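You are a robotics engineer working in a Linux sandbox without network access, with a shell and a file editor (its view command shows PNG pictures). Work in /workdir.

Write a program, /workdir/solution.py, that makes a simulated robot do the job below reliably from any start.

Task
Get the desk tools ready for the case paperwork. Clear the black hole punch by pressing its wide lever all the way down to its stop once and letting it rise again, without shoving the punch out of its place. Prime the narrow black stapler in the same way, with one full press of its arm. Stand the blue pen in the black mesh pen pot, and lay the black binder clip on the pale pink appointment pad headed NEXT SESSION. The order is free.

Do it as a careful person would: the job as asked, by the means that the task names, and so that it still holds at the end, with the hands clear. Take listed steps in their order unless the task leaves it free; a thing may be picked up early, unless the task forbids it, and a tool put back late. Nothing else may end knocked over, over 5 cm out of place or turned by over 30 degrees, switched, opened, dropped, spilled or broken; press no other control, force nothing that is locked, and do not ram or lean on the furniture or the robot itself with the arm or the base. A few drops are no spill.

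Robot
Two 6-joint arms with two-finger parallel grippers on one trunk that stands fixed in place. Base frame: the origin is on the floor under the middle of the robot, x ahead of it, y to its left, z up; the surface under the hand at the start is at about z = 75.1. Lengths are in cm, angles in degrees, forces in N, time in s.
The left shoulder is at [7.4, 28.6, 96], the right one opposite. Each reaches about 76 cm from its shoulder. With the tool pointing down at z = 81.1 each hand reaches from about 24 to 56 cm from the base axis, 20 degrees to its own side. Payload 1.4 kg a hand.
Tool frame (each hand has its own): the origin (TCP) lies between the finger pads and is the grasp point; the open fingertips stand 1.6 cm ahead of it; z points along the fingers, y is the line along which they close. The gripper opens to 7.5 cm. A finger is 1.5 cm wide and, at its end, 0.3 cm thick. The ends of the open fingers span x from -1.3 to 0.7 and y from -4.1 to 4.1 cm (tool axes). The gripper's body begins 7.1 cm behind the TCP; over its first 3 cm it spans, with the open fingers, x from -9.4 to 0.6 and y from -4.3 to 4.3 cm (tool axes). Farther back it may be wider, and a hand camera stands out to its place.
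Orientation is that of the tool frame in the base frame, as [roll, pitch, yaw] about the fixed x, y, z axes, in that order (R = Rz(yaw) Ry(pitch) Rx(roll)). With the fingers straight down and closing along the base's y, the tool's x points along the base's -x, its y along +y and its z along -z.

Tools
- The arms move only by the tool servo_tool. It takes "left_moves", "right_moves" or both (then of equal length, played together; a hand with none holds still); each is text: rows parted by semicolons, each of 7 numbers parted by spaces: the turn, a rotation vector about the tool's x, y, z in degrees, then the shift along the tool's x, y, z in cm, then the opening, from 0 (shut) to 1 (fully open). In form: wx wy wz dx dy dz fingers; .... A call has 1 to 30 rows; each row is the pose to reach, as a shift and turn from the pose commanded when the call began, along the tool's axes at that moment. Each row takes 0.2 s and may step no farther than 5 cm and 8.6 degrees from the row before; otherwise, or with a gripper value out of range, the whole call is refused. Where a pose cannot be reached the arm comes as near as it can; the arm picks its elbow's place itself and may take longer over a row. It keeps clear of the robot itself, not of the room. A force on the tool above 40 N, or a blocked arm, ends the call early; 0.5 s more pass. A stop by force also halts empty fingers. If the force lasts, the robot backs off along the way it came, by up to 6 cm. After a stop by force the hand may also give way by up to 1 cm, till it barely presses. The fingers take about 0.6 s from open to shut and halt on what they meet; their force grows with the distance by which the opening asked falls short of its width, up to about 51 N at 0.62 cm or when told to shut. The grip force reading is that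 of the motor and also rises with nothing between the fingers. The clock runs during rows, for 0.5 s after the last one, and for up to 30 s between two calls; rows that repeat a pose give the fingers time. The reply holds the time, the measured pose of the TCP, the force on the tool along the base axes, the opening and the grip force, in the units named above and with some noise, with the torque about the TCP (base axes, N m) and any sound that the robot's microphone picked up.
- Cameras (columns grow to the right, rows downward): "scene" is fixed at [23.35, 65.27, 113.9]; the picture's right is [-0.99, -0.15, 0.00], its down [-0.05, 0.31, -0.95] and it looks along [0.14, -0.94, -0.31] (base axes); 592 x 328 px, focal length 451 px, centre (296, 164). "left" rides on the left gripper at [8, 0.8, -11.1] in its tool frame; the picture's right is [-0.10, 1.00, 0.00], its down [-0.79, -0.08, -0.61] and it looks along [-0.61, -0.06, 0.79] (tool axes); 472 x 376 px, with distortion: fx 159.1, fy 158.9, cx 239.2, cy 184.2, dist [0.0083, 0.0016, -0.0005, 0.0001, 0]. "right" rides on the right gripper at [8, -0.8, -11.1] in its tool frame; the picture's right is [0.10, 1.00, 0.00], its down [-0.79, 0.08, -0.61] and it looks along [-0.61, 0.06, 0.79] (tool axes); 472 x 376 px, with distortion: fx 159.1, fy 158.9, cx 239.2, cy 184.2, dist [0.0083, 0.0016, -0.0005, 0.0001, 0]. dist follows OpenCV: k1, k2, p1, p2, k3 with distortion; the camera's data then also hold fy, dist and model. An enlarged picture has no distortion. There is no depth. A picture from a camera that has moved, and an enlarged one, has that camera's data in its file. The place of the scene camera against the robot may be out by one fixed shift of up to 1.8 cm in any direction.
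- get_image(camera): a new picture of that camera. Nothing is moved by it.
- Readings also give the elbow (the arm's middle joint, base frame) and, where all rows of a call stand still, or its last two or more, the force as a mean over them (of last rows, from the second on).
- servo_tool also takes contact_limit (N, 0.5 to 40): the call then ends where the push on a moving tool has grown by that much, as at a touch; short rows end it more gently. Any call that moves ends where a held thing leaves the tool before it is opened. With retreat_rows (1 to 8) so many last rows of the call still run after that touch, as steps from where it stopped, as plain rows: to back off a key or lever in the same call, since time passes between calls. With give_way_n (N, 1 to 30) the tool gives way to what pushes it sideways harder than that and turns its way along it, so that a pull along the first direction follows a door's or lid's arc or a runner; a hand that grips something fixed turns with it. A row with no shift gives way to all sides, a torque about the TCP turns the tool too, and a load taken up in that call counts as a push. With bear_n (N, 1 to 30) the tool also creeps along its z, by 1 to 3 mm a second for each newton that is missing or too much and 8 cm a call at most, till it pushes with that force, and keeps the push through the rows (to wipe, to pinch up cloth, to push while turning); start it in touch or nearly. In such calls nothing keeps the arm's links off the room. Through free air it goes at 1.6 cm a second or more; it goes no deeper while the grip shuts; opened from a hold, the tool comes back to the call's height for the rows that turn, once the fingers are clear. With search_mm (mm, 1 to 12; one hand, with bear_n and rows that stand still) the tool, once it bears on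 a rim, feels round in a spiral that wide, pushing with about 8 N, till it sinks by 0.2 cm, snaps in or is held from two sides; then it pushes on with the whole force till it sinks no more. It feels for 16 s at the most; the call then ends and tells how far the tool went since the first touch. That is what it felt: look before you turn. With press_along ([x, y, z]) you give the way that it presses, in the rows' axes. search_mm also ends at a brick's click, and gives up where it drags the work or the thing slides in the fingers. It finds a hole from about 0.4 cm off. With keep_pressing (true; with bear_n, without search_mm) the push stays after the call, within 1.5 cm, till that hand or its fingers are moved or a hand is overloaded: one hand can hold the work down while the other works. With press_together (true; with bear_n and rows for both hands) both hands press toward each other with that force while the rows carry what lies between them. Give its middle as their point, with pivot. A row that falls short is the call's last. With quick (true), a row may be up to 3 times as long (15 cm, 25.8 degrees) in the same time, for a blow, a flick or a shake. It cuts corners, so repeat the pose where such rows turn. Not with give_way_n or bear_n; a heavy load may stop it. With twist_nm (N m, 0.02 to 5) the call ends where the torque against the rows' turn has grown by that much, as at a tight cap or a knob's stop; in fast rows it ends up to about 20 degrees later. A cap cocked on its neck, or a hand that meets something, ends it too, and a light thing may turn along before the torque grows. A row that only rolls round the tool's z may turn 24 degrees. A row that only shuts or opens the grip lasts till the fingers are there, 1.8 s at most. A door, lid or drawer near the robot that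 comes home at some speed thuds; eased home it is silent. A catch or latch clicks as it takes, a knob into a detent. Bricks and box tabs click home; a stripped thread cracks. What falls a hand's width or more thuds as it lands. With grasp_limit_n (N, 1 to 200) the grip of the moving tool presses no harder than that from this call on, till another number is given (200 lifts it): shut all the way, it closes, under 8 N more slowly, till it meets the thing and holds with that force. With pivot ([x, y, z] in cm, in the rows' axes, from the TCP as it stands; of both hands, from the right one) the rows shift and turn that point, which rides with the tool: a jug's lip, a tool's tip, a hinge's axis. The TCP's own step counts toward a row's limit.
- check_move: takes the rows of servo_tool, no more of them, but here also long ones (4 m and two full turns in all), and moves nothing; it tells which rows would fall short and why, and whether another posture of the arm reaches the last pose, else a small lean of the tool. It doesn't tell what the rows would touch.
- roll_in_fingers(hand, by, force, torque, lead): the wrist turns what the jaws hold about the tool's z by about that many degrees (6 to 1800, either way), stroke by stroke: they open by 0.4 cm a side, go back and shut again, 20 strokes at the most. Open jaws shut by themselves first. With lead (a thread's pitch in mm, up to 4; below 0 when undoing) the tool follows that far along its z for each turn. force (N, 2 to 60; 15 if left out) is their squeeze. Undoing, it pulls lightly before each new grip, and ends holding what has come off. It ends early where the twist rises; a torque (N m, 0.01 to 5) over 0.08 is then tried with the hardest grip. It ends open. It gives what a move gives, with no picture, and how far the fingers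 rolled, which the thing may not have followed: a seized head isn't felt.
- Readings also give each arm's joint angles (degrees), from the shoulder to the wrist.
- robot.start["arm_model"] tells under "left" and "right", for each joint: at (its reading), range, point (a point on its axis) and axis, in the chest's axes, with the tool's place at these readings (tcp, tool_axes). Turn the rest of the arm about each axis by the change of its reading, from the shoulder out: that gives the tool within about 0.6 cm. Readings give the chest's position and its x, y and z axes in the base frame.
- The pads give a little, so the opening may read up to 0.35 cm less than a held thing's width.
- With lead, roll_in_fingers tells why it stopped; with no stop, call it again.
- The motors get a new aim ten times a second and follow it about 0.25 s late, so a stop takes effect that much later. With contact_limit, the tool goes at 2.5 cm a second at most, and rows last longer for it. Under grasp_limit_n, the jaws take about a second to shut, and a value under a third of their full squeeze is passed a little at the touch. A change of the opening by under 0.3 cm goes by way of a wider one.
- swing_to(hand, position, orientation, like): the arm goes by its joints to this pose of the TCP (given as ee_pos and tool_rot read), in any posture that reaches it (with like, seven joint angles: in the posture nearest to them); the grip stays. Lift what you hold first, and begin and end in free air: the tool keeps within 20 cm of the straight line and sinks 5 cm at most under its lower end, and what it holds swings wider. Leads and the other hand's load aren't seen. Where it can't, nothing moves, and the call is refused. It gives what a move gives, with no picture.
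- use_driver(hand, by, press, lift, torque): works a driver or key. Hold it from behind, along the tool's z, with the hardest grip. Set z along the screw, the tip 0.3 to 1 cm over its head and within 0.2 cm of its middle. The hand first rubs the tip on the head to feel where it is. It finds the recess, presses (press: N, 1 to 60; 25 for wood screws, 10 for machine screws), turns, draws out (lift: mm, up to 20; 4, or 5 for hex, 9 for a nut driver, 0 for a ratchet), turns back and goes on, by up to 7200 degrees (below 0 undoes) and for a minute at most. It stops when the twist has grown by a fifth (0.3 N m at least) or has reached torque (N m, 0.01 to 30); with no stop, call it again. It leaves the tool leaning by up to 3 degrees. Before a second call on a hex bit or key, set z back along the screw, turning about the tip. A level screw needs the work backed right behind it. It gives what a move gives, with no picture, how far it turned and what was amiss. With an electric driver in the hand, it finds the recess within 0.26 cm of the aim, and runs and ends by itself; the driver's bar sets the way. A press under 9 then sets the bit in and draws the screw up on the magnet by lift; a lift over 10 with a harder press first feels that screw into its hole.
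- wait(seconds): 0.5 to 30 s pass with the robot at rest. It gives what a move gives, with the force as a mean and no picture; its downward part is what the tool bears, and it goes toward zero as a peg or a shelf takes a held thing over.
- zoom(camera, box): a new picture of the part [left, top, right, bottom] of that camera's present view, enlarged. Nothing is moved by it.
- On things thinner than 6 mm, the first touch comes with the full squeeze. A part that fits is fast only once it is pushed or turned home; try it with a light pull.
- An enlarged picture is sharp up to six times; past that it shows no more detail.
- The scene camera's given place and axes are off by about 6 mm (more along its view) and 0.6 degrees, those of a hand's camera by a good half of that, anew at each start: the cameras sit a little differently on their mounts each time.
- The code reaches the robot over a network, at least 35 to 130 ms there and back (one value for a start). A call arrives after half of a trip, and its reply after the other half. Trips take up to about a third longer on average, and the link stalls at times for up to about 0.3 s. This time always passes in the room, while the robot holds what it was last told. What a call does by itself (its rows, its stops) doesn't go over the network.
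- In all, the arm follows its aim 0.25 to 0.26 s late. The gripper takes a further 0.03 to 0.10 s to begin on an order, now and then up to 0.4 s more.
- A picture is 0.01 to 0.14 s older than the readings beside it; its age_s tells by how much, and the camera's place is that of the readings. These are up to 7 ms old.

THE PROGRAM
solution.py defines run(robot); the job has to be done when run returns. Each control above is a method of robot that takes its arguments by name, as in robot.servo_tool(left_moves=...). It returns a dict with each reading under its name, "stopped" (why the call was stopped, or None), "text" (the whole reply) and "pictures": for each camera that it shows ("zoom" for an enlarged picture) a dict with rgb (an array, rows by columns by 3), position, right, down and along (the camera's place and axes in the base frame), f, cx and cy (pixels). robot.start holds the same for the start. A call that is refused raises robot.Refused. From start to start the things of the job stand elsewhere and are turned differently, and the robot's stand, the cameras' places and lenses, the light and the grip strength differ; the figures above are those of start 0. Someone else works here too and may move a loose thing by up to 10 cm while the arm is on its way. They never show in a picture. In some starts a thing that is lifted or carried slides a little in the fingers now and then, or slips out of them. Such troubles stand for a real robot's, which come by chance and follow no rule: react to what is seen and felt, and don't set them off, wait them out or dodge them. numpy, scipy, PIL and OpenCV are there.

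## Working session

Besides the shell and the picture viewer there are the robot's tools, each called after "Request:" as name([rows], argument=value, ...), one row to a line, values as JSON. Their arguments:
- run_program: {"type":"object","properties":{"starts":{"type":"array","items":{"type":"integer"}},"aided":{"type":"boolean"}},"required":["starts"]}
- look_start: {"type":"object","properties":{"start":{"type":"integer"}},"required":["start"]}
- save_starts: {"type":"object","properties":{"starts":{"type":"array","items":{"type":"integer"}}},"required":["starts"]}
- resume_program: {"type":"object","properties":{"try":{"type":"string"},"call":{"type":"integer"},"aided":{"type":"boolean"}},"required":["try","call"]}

Start 0 reads:
clock: 0.0
left_ee_pos: [26.81, 5.49, 98.48]
left_tool_rot: [-180.0, 0.4, 179.8]
left_ft_force: [-0.5, 0.1, 0.1]
left_ft_torque: [0.0, -0.03, 0.03]
left_finger_gap: 7.5
left_grip_force: 0.0
left_joint angles: [44.3, 17.3, 0.0, 83.3, 79.0, 90.3, 44.1]
left_elbow: [13.1, 23.1, 121.2]
right_ee_pos: [35.21, -26.64, 98.46]
right_tool_rot: [179.6, 0.1, 180.0]
right_ft_force: [-0.5, -0.1, 0.3]
right_ft_torque: [0.0, 0.04, -0.01]
right_finger_gap: 7.5
right_grip_force: 0.0
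right_joint angles: [5.5, 14.3, 0.0, 87.4, 78.2, 89.6, 5.5]
right_elbow: [14.5, -29.22, 121.61]
chest position: [0.0, 0.01, 96.01]
chest axes: [[1.0, 0.0, 0.0], [0.0, 1.0, 0.0], [0.0, 0.0, 1.0]]
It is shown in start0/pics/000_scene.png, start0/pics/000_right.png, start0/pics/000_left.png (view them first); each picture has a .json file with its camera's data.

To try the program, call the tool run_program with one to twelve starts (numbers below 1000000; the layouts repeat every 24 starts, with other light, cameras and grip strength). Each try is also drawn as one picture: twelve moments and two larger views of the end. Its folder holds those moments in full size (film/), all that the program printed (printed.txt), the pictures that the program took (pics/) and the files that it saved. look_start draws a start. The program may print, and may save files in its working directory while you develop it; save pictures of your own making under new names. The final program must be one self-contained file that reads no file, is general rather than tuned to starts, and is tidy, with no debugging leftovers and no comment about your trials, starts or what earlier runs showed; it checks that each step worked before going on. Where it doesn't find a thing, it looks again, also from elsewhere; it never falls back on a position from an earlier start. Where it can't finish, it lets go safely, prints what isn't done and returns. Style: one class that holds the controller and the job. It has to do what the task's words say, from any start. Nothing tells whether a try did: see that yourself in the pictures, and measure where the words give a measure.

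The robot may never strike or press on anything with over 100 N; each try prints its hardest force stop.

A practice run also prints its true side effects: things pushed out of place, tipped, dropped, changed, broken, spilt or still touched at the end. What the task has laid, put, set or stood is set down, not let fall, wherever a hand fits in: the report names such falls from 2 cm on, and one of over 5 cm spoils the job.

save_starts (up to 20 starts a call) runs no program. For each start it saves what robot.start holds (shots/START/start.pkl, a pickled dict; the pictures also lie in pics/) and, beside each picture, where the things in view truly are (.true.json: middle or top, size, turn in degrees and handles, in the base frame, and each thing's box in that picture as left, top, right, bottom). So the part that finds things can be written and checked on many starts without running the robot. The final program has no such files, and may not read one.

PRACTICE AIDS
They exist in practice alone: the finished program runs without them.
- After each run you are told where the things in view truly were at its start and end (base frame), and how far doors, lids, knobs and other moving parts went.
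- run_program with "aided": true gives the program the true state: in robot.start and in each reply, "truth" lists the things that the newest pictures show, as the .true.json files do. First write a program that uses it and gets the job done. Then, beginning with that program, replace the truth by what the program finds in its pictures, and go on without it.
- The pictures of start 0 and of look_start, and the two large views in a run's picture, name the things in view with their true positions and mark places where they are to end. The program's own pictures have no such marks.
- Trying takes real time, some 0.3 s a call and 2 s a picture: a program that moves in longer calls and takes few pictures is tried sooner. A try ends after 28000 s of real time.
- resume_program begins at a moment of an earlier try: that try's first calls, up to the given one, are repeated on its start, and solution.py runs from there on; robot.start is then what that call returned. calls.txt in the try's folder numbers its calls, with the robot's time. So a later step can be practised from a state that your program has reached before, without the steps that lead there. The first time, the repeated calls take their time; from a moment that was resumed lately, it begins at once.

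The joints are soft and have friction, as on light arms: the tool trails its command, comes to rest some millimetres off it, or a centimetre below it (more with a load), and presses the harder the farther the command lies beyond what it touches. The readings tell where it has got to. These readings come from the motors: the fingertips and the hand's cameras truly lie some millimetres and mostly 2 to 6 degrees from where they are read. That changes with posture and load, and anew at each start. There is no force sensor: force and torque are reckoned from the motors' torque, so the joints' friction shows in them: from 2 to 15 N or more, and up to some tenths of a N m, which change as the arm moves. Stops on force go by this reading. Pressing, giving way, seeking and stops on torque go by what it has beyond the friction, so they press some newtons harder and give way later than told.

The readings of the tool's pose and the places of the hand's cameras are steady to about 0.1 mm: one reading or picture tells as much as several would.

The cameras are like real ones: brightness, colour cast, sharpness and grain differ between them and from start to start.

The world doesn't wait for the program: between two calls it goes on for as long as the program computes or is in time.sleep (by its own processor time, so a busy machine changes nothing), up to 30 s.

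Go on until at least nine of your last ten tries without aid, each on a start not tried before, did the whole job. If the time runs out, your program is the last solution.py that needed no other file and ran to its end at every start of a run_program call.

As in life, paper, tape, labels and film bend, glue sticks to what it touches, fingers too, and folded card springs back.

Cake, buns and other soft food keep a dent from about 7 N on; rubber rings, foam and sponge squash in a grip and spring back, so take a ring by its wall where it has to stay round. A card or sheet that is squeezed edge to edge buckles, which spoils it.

```bash
cd /workdir && ls -laR . | head -50 && cat start0/pics/*.json; nproc; free -g; python3 -V; pip list 2>/dev/null | head -80
```

```text
.:
total 16
drwxr-xr-x  4 agent agent 4096 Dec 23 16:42 .
drwxr-xr-x 22 root  root  4096 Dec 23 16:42 ..
drwxr-xr-x  2 agent agent 4096 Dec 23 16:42 pics
drwxr-xr-x  3 agent agent 4096 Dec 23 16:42 start0

./pics:
total 8
drwxr-xr-x 2 agent agent 4096 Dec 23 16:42 .
drwxr-xr-x 4 agent agent 4096 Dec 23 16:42 ..

./start0:
total 12
drwxr-xr-x 3 agent agent 4096 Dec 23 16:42 .
drwxr-xr-x 4 agent agent 4096 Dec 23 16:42 ..
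drwxr-xr-x 2 agent agent 4096 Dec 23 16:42 pics

./start0/pics:
total 892
drwxr-xr-x 2 agent agent   4096 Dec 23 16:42 .
drwxr-xr-x 3 agent agent   4096 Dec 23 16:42 ..
-rw-r--r-- 1 agent agent    273 Jan  1  1970 000_left.json
-rw-r--r-- 1 agent agent 290046 Jan  1  1970 000_left.png
-rw-r--r-- 1 agent agent    273 Jan  1  1970 000_right.json
-rw-r--r-- 1 agent agent 282205 Jan  1  1970 000_right.png
-rw-r--r-- 1 agent agent    194 Jan  1  1970 000_scene.json
-rw-r--r-- 1 agent agent 315678 Jan  1  1970 000_scene.png
{"position": [18.68, 6.35, 109.52], "right": [0.0999, 0.995, -0.0002], "down": [0.7824, -0.0784, 0.6179], "along": [0.6147, -0.0618, -0.7863], "f": 159.1, "cx": 239.2, "cy": 184.2, "fy": 158.9, "dist": [0.0083, 0.0016, -0.0005, 0.0001, 0], "model": "radial", "age_s": 0.09}{"position": [27.11, -27.58, 109.54], "right": [-0.0992, 0.9951, 0.0055], "down": [0.786, 0.075, 0.6135], "along": [0.6101, 0.0652, -0.7897], "f": 159.1, "cx": 239.2, "cy": 184.2, "fy": 158.9, "dist": [0.0083, 0.0016, -0.0005, 0.0001, 0], "model": "radial", "age_s": 0.087}{"position": [23.35, 65.27, 113.9], "right": [-0.9889, -0.1488, 0.0], "down": [-0.046, 0.306, -0.9509], "along": [0.1415, -0.9403, -0.3095], "f": 450.6, "cx": 296.0, "cy": 164.0, "age_s": 0.086}2
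               total        used        free      shared  buff/cache   available
Mem:               3           0           3           0           0           3
Swap:              0           0           0
Python 3.13.15
```

View /workdir/start0/pics/000_scene.png

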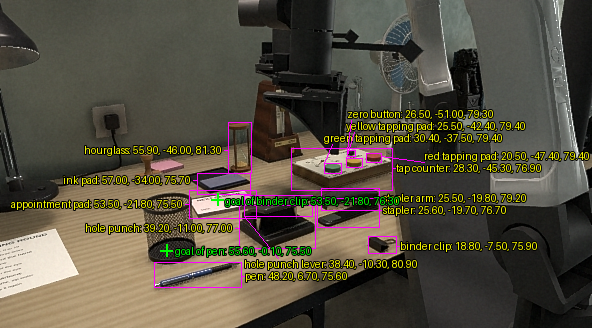

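View /workdir/start0/pics/000_left.png

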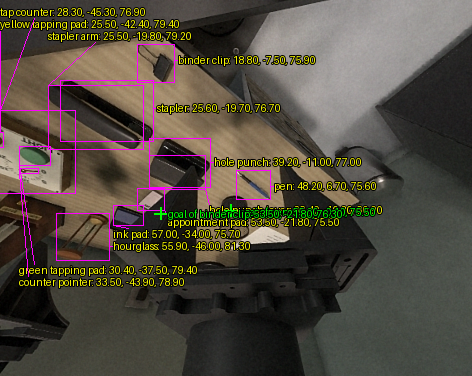

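View /workdir/start0/pics/000_right.png

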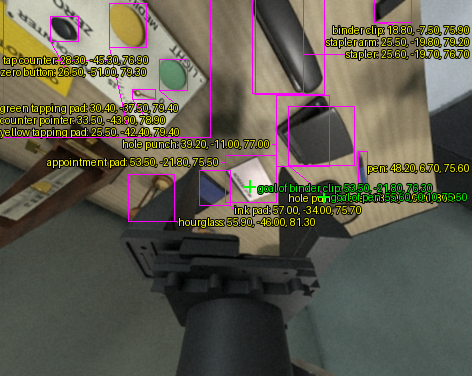

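Request:
save_starts(starts=[0,1,2,3,4,5,6,7,8,9,10,11,12,13,14,15,16,17,18,19])

```text
shots/0: start.pkl, pics/000_scene.true.json, pics/000_right.true.json, pics/000_left.true.json
shots/1: start.pkl, pics/000_scene.true.json, pics/000_right.true.json, pics/000_left.true.json
shots/2: start.pkl, pics/000_scene.true.json, pics/000_right.true.json, pics/000_left.true.json
shots/3: start.pkl, pics/000_scene.true.json, pics/000_right.true.json, pics/000_left.true.json
shots/4: start.pkl, pics/000_scene.true.json, pics/000_right.true.json, pics/000_left.true.json
shots/5: start.pkl, pics/000_scene.true.json, pics/000_right.true.json, pics/000_left.true.json
shots/6: start.pkl, pics/000_scene.true.json, pics/000_right.true.json, pics/000_left.true.json
shots/7: start.pkl, pics/000_scene.true.json, pics/000_right.true.json, pics/000_left.true.json
shots/8: start.pkl, pics/000_scene.true.json, pics/000_right.true.json, pics/000_left.true.json
shots/9: start.pkl, pics/000_scene.true.json, pics/000_right.true.json, pics/000_left.true.json
shots/10: start.pkl, pics/000_scene.true.json, pics/000_right.true.json, pics/000_left.true.json
shots/11: start.pkl, pics/000_scene.true.json, pics/000_right.true.json, pics/000_left.true.json
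shots/12: start.pkl, pics/000_scene.true.json, pics/000_right.true.json, pics/000_left.true.json
shots/13: start.pkl, pics/000_scene.true.json, pics/000_right.true.json, pics/000_left.true.json
shots/14: start.pkl, pics/000_scene.true.json, pics/000_right.true.json, pics/000_left.true.json
shots/15: start.pkl, pics/000_scene.true.json, pics/000_right.true.json, pics/000_left.true.json
shots/16: start.pkl, pics/000_scene.true.json, pics/000_right.true.json, pics/000_left.true.json
shots/17: start.pkl, pics/000_scene.true.json, pics/000_right.true.json, pics/000_left.true.json
shots/18: start.pkl, pics/000_scene.true.json, pics/000_right.true.json, pics/000_left.true.json
shots/19: start.pkl, pics/000_scene.true.json, pics/000_right.true.json, pics/000_left.true.json
```

```bash
cd /workdir && ls -R shots | head -30; python3 -c "
import numpy, scipy, cv2, PIL
print(numpy.__version__, scipy.__version__, cv2.__version__, PIL.__version__)
"; python3 -c "import torch" ; python3 -c "import sklearn"; python3 -c "import matplotlib"; python3 -c "import numba"; which gcc g++ cc clang; lscpu | head -40; df -h /workdir
```

```text
shots:
0
1
10
11
12
13
14
15
16
17
18
19
2
3
4
5
6
7
8
9

shots/0:
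pics
start.pkl

shots/0/pics:
000_left.json
000_left.png
000_left.true.json
2.3.5 1.16.1 4.12.0 12.3.0
Filesystem      Size  Used Avail Use% Mounted on
/dev/vda        252G  1.4G   80G   2% /Traceback (most recent call last):
  File "<string>", line 1, in <module>
    import torch
ModuleNotFoundError: No module named 'torch'
Traceback (most recent call last):
  File "<string>", line 1, in <module>
    import sklearn
ModuleNotFoundError: No module named 'sklearn'
Traceback (most recent call last):
  File "<string>", line 1, in <module>
    import matplotlib
ModuleNotFoundError: No module named 'matplotlib'
Traceback (most recent call last):
  File "<string>", line 1, in <module>
    import numba
ModuleNotFoundError: No module named 'numba'
which: no gcc in (/usr/local/sbin:/usr/local/bin:/usr/sbin:/usr/bin:/sbin:/bin)
which: no g++ in (/usr/local/sbin:/usr/local/bin:/usr/sbin:/usr/bin:/sbin:/bin)
which: no cc in (/usr/local/sbin:/usr/local/bin:/usr/sbin:/usr/bin:/sbin:/bin)
which: no clang in (/usr/local/sbin:/usr/local/bin:/usr/sbin:/usr/bin:/sbin:/bin)
bash: lscpu: command not found
```

Request:
save_starts(starts=[20,21,22,23,24,25,26,27])

```text
shots/20: start.pkl, pics/000_scene.true.json, pics/000_right.true.json, pics/000_left.true.json
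shots/21: start.pkl, pics/000_scene.true.json, pics/000_right.true.json, pics/000_left.true.json
shots/22: start.pkl, pics/000_scene.true.json, pics/000_right.true.json, pics/000_left.true.json
shots/23: start.pkl, pics/000_scene.true.json, pics/000_right.true.json, pics/000_left.true.json
shots/24: start.pkl, pics/000_scene.true.json, pics/000_right.true.json, pics/000_left.true.json
shots/25: start.pkl, pics/000_scene.true.json, pics/000_right.true.json, pics/000_left.true.json
shots/26: start.pkl, pics/000_scene.true.json, pics/000_right.true.json, pics/000_left.true.json
shots/27: start.pkl, pics/000_scene.true.json, pics/000_right.true.json, pics/000_left.true.json
```

```bash
cd /workdir && mkdir -p dev view && cat > dev/summ.py <<'E'
import json,pickle,sys
names=['hole punch','hole punch lever','stapler','stapler arm','pen','pen pot','binder clip','appointment pad']
for i in range(28):
    T={}
    for c in ['scene','left','right']:
        for t in json.load(open(f'shots/{i}/pics/000_{c}.true.json'))['things']:
            T.setdefault(t['name'],t)
    s=pickle.load(open(f'shots/{i}/start.pkl','rb'))
    print(i,'L',s['left_ee_pos'],'R',s['right_ee_pos'],'scene',s['scene']['position'],s['scene']['along'],s['scene']['f'],s['scene']['rgb'].shape,s['left']['f'],s['left']['rgb'].shape)
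    for n in names:
        t=T.get(n)
        if t is None: print('    ',n,'MISSING');continue
        print('    ',n,{k:v for k,v in t.items() if k not in('name','box','moves','now','tilt')})
    print('     others',[(n,t.get('centre')) for n,t in T.items() if n not in names and 'moves' not in t])
E
python3 dev/summ.py | head -130
```

```text
Traceback (most recent call last):
  File "/workdir/dev/summ.py", line 9, in <module>
    print(i,'L',s['left_ee_pos'],'R',s['right_ee_pos'],'scene',s['scene']['position'],s['scene']['along'],s['scene']['f'],s['scene']['rgb'].shape,s['left']['f'],s['left']['rgb'].shape)
                                                               ~^^^^^^^^^
KeyError: 'scene'
```

```bash
cd /workdir && cat > dev/mont.py <<'E'
import pickle,cv2,numpy as np
def mont(ims,cols):
    h=max(i.shape[0] for i in ims);w=max(i.shape[1] for i in ims)
    rows=(len(ims)+cols-1)//cols
    M=np.zeros((rows*h,cols*w,3),np.uint8)
    for k,i in enumerate(ims):
        M[k//cols*h:k//cols*h+i.shape[0],k%cols*w:k%cols*w+i.shape[1]]=i
    return M
if __name__=='__main__':
  for b in range(2):
    ims=[]
    for i in range(b*12,b*12+12):
        s=pickle.load(open(f'shots/{i}/start.pkl','rb'))
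        im=s['scene']['rgb'][:,:,::-1].copy()
        cv2.putText(im,str(i),(5,25),0,0.8,(0,255,255),2)
        ims.append(im)
    cv2.imwrite(f'view/scene{b}.png',mont(ims,3))
E
python3 dev/mont.py
```

```text
Traceback (most recent call last):
  File "/workdir/dev/mont.py", line 14, in <module>
    im=s['scene']['rgb'][:,:,::-1].copy()
       ~^^^^^^^^^
KeyError: 'scene'
```

View /workdir/view/scene0.png

```text
The path /workdir/view/scene0.png does not exist. Please provide a valid path.
```

View /workdir/view/scene1.png

```text
The path /workdir/view/scene1.png does not exist. Please provide a valid path.
```

```bash
cd /workdir && sed -i "s/s\['scene'\]/s['pictures']['scene']/g; s/s\['left'\]/s['pictures']['left']/g" dev/summ.py dev/mont.py && python3 dev/mont.py; python3 dev/summ.py | head -100
```

```text
0 L [26.81, 5.49, 98.48] R [35.21, -26.64, 98.46] scene [ 23.35  65.27 113.9 ] [ 0.1415 -0.9403 -0.3095] 450.6 (328, 592, 3) 159.1 (376, 472, 3)
     hole punch {'centre': [39.2, -11.0, 77.0], 'size': [11.5, 10.5, 3.8], 'yaw': -135.0, 'foot_top_z': [75.1, 78.9]}
     hole punch lever {'centre': [38.4, -10.3, 80.9], 'handles': [[36.6, -8.4, 82.3]], 'axis': [-0.71, -0.71, 0.0], 'pivot': [41.2, -13.1, 78.5], 'shut_open': [0.0, 16.0]}
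     stapler {'centre': [25.6, -19.7, 76.7], 'size': [15.0, 3.8, 3.2], 'yaw': -135.0, 'foot_top_z': [75.1, 78.3]}
     stapler arm {'centre': [25.5, -19.8, 79.2], 'handles': [[28.4, -16.8, 80.7]], 'axis': [-0.71, 0.71, 0.0], 'pivot': [21.4, -23.8, 77.5], 'shut_open': [0.0, 9.0]}
     pen {'centre': [48.2, 6.7, 75.6], 'size': [14.2, 1.2, 1.0], 'yaw': -143.0, 'foot_top_z': [75.1, 76.1]}
     pen pot {'top': [55.6, -0.1, 75.5], 'size': [5.5, 5.5], 'yaw': 147.0}
     binder clip {'centre': [18.8, -7.5, 75.9], 'size': [3.2, 5.3, 1.7], 'yaw': 132.0, 'foot_top_z': [75.1, 76.8]}
     appointment pad {'centre': [53.5, -21.8, 75.5], 'size': [12.7, 9.0, 0.9], 'yaw': -147.0, 'foot_top_z': [75.1, 76.0]}
     others [('tap counter', [28.3, -45.3, 76.9]), ('ink pad', [57.0, -34.0, 75.7]), ('hourglass', [55.9, -46.0, 81.3])]
1 L [26.94, 4.58, 98.49] R [31.38, -23.83, 98.45] scene [ 65.22  63.37 120.12] [-0.3248 -0.8615 -0.3902] 440.0 (328, 592, 3) 159.1 (376, 472, 3)
     hole punch {'centre': [46.0, -11.3, 77.0], 'size': [11.5, 10.5, 3.8], 'yaw': -135.0, 'foot_top_z': [75.1, 78.9]}
     hole punch lever {'centre': [45.2, -10.6, 80.9], 'handles': [[43.4, -8.7, 82.3]], 'axis': [-0.71, -0.71, 0.0], 'pivot': [48.0, -13.3, 78.5], 'shut_open': [0.0, 16.0]}
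     stapler {'centre': [32.4, -19.9, 76.7], 'size': [15.0, 3.8, 3.2], 'yaw': -135.0, 'foot_top_z': [75.1, 78.3]}
     stapler arm {'centre': [32.3, -20.0, 79.2], 'handles': [[35.2, -17.1, 80.7]], 'axis': [-0.71, 0.71, 0.0], 'pivot': [28.2, -24.1, 77.5], 'shut_open': [0.0, 9.0]}
     pen {'centre': [47.7, 4.3, 75.6], 'size': [14.2, 1.2, 1.0], 'yaw': 42.0, 'foot_top_z': [75.1, 76.1]}
     pen pot {'top': [61.3, 3.9, 75.5], 'size': [5.5, 5.5], 'yaw': -128.0}
     binder clip {'centre': [31.8, -3.5, 75.9], 'size': [3.2, 5.3, 1.7], 'yaw': -57.0, 'foot_top_z': [75.1, 76.8]}
     appointment pad {'centre': [47.9, -29.9, 75.5], 'size': [12.7, 9.0, 0.9], 'yaw': 180.0, 'foot_top_z': [75.1, 76.0]}
     others [('tap counter', [28.3, -52.3, 76.9]), ('ink pad', [63.8, -34.3, 75.7])]
2 L [31.96, 10.29, 98.45] R [32.38, -22.53, 98.46] scene [ 12.09 -78.42 109.41] [ 0.2577  0.9388 -0.2285] 450.6 (328, 592, 3) 159.1 (376, 472, 3)
     hole punch {'centre': [39.5, -10.7, 77.0], 'size': [11.5, 10.5, 3.8], 'yaw': -135.0, 'foot_top_z': [75.1, 78.9]}
     hole punch lever {'centre': [38.7, -10.0, 80.9], 'handles': [[36.9, -8.1, 82.3]], 'axis': [-0.71, -0.71, 0.0], 'pivot': [41.5, -12.8, 78.5], 'shut_open': [0.0, 16.0]}
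     stapler {'centre': [25.9, -19.4, 76.7], 'size': [15.0, 3.8, 3.2], 'yaw': -135.0, 'foot_top_z': [75.1, 78.3]}
     stapler arm {'centre': [25.8, -19.5, 79.2], 'handles': [[28.7, -16.5, 80.7]], 'axis': [-0.71, 0.71, 0.0], 'pivot': [21.7, -23.5, 77.5], 'shut_open': [0.0, 9.0]}
     pen {'centre': [33.5, 6.2, 75.6], 'size': [14.2, 1.2, 1.0], 'yaw': -88.0, 'foot_top_z': [75.1, 76.1]}
     pen pot {'top': [54.2, 4.7, 75.5], 'size': [5.5, 5.5], 'yaw': -18.0}
     binder clip {'centre': [22.1, -6.4, 75.9], 'size': [3.2, 5.3, 1.7], 'yaw': -140.0, 'foot_top_z': [75.1, 76.8]}
     appointment pad {'centre': [53.7, -18.6, 75.5], 'size': [12.7, 9.0, 0.9], 'yaw': 141.0, 'foot_top_z': [75.1, 76.0]}
     others [('tap counter', [28.3, -45.3, 76.9]), ('ink pad', [57.2, -33.8, 75.7])]
3 L [25.37, 9.77, 101.31] R [29.63, -15.17, 98.45] scene [ 26.4  -81.37 122.88] [ 0.1958  0.903  -0.3825] 450.6 (328, 592, 3) 159.1 (376, 472, 3)
     hole punch {'centre': [44.7, -12.6, 77.0], 'size': [11.5, 10.5, 3.8], 'yaw': -135.0, 'foot_top_z': [75.1, 78.9]}
     hole punch lever {'centre': [44.0, -11.8, 80.9], 'handles': [[42.1, -10.0, 82.3]], 'axis': [-0.71, -0.71, 0.0], 'pivot': [46.7, -14.6, 78.5], 'shut_open': [0.0, 16.0]}
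     stapler {'centre': [31.1, -21.2, 76.7], 'size': [15.0, 3.8, 3.2], 'yaw': -135.0, 'foot_top_z': [75.1, 78.3]}
     stapler arm {'centre': [31.0, -21.3, 79.2], 'handles': [[33.9, -18.4, 80.7]], 'axis': [-0.71, 0.71, 0.0], 'pivot': [26.9, -25.4, 77.5], 'shut_open': [0.0, 9.0]}
     pen {'centre': [55.9, 15.0, 75.6], 'size': [14.2, 1.2, 1.0], 'yaw': 47.0, 'foot_top_z': [75.1, 76.1]}
     pen pot {'top': [60.7, 5.0, 75.5], 'size': [5.5, 5.5], 'yaw': -172.0}
     binder clip {'centre': [40.8, 6.2, 75.9], 'size': [3.2, 5.3, 1.7], 'yaw': 95.0, 'foot_top_z': [75.1, 76.8]}
     appointment pad {'centre': [67.8, -12.6, 75.5], 'size': [12.7, 9.0, 0.9], 'yaw': -109.0, 'foot_top_z': [75.1, 76.0]}
     others [('tap counter', [31.8, -48.8, 76.9]), ('ink pad', [62.5, -35.6, 75.7])]
4 L [30.39, 13.61, 98.5] R [30.92, -12.98, 98.49] scene [ 10.7  -72.84 126.5 ] [ 0.3001  0.8601 -0.4125] 450.6 (328, 592, 3) 159.1 (376, 472, 3)
     hole punch {'centre': [43.0, -6.6, 77.0], 'size': [11.5, 10.5, 3.8], 'yaw': -135.0, 'foot_top_z': [75.1, 78.9]}
     hole punch lever {'centre': [42.3, -5.9, 80.9], 'handles': [[40.4, -4.0, 82.3]], 'axis': [-0.71, -0.71, 0.0], 'pivot': [45.0, -8.7, 78.5], 'shut_open': [0.0, 16.0]}
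     stapler {'centre': [29.4, -15.3, 76.7], 'size': [15.0, 3.8, 3.2], 'yaw': -135.0, 'foot_top_z': [75.1, 78.3]}
     stapler arm {'centre': [29.3, -15.4, 79.2], 'handles': [[32.2, -12.4, 80.7]], 'axis': [-0.71, 0.71, 0.0], 'pivot': [25.2, -19.4, 77.5], 'shut_open': [0.0, 9.0]}
     pen {'centre': [53.8, 4.9, 75.6], 'size': [14.2, 1.2, 1.0], 'yaw': 129.0, 'foot_top_z': [75.1, 76.1]}
     pen pot {'top': [61.9, 9.9, 75.5], 'size': [5.5, 5.5], 'yaw': 131.0}
     binder clip {'centre': [39.9, 8.4, 75.9], 'size': [3.2, 5.3, 1.7], 'yaw': 132.0, 'foot_top_z': [75.1, 76.8]}
     appointment pad {'centre': [62.4, -9.3, 75.5], 'size': [12.7, 9.0, 0.9], 'yaw': -68.0, 'foot_top_z': [75.1, 76.0]}
     others [('ink pad', [60.8, -29.7, 75.7]), ('tap counter', [31.8, -48.8, 76.9])]
5 L [26.73, 5.25, 98.53] R [23.95, -48.67, 98.22] scene [ 51.4   70.47 106.41] [-0.1079 -0.9694 -0.2203] 443.7 (328, 592, 3) 159.1 (376, 472, 3)
     hole punch MISSING
     hole punch lever {'centre': [43.9, -11.9, 80.9], 'handles': [[42.0, -10.1, 82.3]], 'axis': [-0.71, -0.71, 0.0], 'pivot': [46.7, -14.7, 78.5], 'shut_open': [0.0, 16.0]}
     stapler MISSING
     stapler arm {'centre': [30.9, -21.4, 79.2], 'handles': [[33.9, -18.4, 80.7]], 'axis': [-0.71, 0.71, 0.0], 'pivot': [26.9, -25.5, 77.5], 'shut_open': [0.0, 9.0]}
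     pen {'centre': [48.6, 9.8, 75.6], 'size': [14.2, 1.2, 1.0], 'yaw': 9.0, 'foot_top_z': [75.1, 76.1]}
     pen pot {'top': [66.7, 7.2, 75.5], 'size': [5.5, 5.5], 'yaw': -49.0}
     binder clip {'centre': [33.2, 0.6, 75.9], 'size': [3.2, 5.3, 1.7], 'yaw': -78.0, 'foot_top_z': [75.1, 76.8]}
     appointment pad {'centre': [54.2, -24.8, 75.5], 'size': [12.7, 9.0, 0.9], 'yaw': 63.0, 'foot_top_z': [75.1, 76.0]}
     others [('tap counter', [31.8, -48.8, 76.9]), ('kitchen timer', [17.3, -59.0, 76.8]), ('tall glass', [11.3, -66.5, 83.0]), ('index card', [32.5, -65.0, 75.2])]
6 L [29.82, 14.76, 102.92] R [27.37, -44.47, 98.33] scene [106.88  31.96 123.36] [-0.7822 -0.4106 -0.4686] 389.1 (328, 592, 3) 159.1 (376, 472, 3)
     hole punch MISSING
     hole punch lever {'centre': [46.4, -2.3, 80.9], 'handles': [[44.6, -0.4, 82.3]], 'axis': [-0.71, -0.71, 0.0], 'pivot': [49.2, -5.1, 78.5], 'shut_open': [0.0, 16.0]}
     stapler MISSING
     stapler arm {'centre': [33.5, -11.8, 79.2], 'handles': [[36.4, -8.8, 80.7]], 'axis': [-0.71, 0.71, 0.0], 'pivot': [29.4, -15.8, 77.5], 'shut_open': [0.0, 9.0]}
     pen {'centre': [53.1, 20.2, 75.6], 'size': [14.2, 1.2, 1.0], 'yaw': -77.0, 'foot_top_z': [75.1, 76.1]}
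     pen pot {'top': [64.8, 12.3, 75.5], 'size': [5.5, 5.5], 'yaw': -34.0}
     binder clip {'centre': [34.3, 5.3, 75.9], 'size': [3.2, 5.3, 1.7], 'yaw': -156.0, 'foot_top_z': [75.1, 76.8]}
     appointment pad {'centre': [65.3, -6.6, 75.5], 'size': [12.7, 9.0, 0.9], 'yaw': -20.0, 'foot_top_z': [75.1, 76.0]}
     others [('tap counter', [28.3, -45.3, 76.9]), ('kitchen timer', [13.8, -55.5, 76.8]), ('index card', [29.0, -61.5, 75.2])]
7 L [30.65, 12.91, 98.5] R [31.55, -11.09, 98.47] scene [ 20.57 -72.51 120.98] [ 0.2872  0.8843 -0.3682] 450.6 (328, 592, 3) 159.1 (376, 472, 3)
     hole punch {'centre': [47.7, -2.5, 77.0], 'size': [11.5, 10.5, 3.8], 'yaw': -135.0, 'foot_top_z': [75.1, 78.9]}
     hole punch lever {'centre': [47.0, -1.7, 80.9], 'handles': [[45.1, 0.1, 82.3]], 'axis': [-0.71, -0.71, 0.0], 'pivot': [49.8, -4.5, 78.5], 'shut_open': [0.0, 16.0]}
     stapler {'centre': [34.2, -11.1, 76.7], 'size': [15.0, 3.8, 3.2], 'yaw': -135.0, 'foot_top_z': [75.1, 78.3]}
     stapler arm {'centre': [34.1, -11.2, 79.2], 'handles': [[37.0, -8.3, 80.7]], 'axis': [-0.71, 0.71, 0.0], 'pivot': [30.0, -15.3, 77.5], 'shut_open': [0.0, 9.0]}
     pen {'centre': [55.9, 19.0, 75.6], 'size': [14.2, 1.2, 1.0], 'yaw': 84.0, 'foot_top_z': [75.1, 76.1]}
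     pen pot {'top': [62.8, 10.6, 75.5], 'size': [5.5, 5.5], 'yaw': 141.0}
     binder clip {'centre': [32.6, 2.1, 75.9], 'size': [3.2, 5.3, 1.7], 'yaw': 152.0, 'foot_top_z': [75.1, 76.8]}
     appointment pad {'centre': [62.5, -11.0, 75.5], 'size': [12.7, 9.0, 0.9], 'yaw': 120.0, 'foot_top_z': [75.1, 76.0]}
     others [('tap counter', [28.3, -45.2, 76.9]), ('ink pad', [65.5, -25.5, 75.7])]
8 L [29.58, 15.41, 98.45] R [30.0, -14.44, 98.41] scene [ -8.83 -96.63 134.02] [ 0.355   0.8482 -0.3931] 450.6 (328, 592, 3) 159.1 (376, 472, 3)
     hole punch {'centre': [40.3, -2.8, 77.0], 'size': [11.5, 10.5, 3.8], 'yaw': -135.0, 'foot_top_z': [75.1, 78.9]}
     hole punch lever {'centre': [39.6, -2.1, 80.9], 'handles': [[37.7, -0.2, 82.3]], 'axis': [-0.71, -0.71, 0.0], 'pivot': [42.3, -4.9, 78.5], 'shut_open': [0.0, 16.0]}
     stapler {'centre': [26.7, -11.4, 76.7], 'size': [15.0, 3.8, 3.2], 'yaw': -135.0, 'foot_top_z': [75.1, 78.3]}
     stapler arm {'centre': [26.6, -11.5, 79.2], 'handles': [[29.6, -8.6, 80.7]], 'axis': [-0.71, 0.71, 0.0], 'pivot': [22.6, -15.6, 77.5], 'shut_open': [0.0, 9.0]}
     pen {'centre': [33.9, 14.4, 75.6], 'size': [14.2, 1.2, 1.0], 'yaw': 86.0, 'foot_top_z': [75.1, 76.1]}
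     pen pot {'top': [51.7, 7.9, 75.5], 'size': [5.5, 5.5], 'yaw': -132.0}
     binder clip {'centre': [27.2, 0.1, 75.9], 'size': [3.2, 5.3, 1.7], 'yaw': -73.0, 'foot_top_z': [75.1, 76.8]}
     appointment pad {'centre': [50.1, -14.4, 75.5], 'size': [12.7, 9.0, 0.9], 'yaw': -147.0, 'foot_top_z': [75.1, 76.0]}
     others [('tap counter', [28.3, -38.2, 76.9]), ('ink pad', [58.1, -25.8, 75.7])]
9 L [33.55, 20.97, 98.41] R [27.62, -44.27, 98.26] scene [117.87  25.02 123.61] [-0.84   -0.3081 -0.4466] 409.6 (328, 592, 3) 159.1 (376, 472, 3)
     hole punch MISSING
     hole punch lever {'centre': [46.6, -2.1, 80.9], 'handles': [[44.8, -0.2, 82.3]], 'axis': [-0.71, -0.71, 0.0], 'pivot': [49.4, -4.9, 78.5], 'shut_open': [0.0, 16.0]}
     stapler MISSING
     stapler arm {'centre': [33.7, -11.6, 79.2], 'handles': [[36.6, -8.6, 80.7]], 'axis': [-0.71, 0.71, 0.0], 'pivot': [29.6, -15.6, 77.5], 'shut_open': [0.0, 9.0]}
     pen {'centre': [62.9, 20.9, 75.6], 'size': [14.2, 1.2, 1.0], 'yaw': -150.0, 'foot_top_z': [75.1, 76.1]}
     pen pot {'top': [49.9, 14.3, 75.5], 'size': [5.5, 5.5], 'yaw': -19.0}
     binder clip {'centre': [36.1, 6.0, 75.9], 'size': [3.2, 5.3, 1.7], 'yaw': -178.0, 'foot_top_z': [75.1, 76.8]}
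     appointment pad {'centre': [64.1, -7.0, 75.5], 'size': [12.7, 9.0, 0.9], 'yaw': -32.0, 'foot_top_z': [75.1, 76.0]}
     others [('tap counter', [28.3, -45.3, 76.9]), ('kitchen timer', [13.8, -55.5, 76.8]), ('index card', [29.0, -61.5, 75.2])]Traceback (most recent call last):
  File "/workdir/dev/summ.py", line 13, in <module>
    print('    ',n,{k:v for k,v in t.items() if k not in('name','box','moves','now','tilt')})
    ~~~~~^^^^^^^^^^^^^^^^^^^^^^^^^^^^^^^^^^^^^^^^^^^^^^^^^^^^^^^^^^^^^^^^^^^^^^^^^^^^^^^^^^^^
BrokenPipeError: [Errno 32] Broken pipe
```

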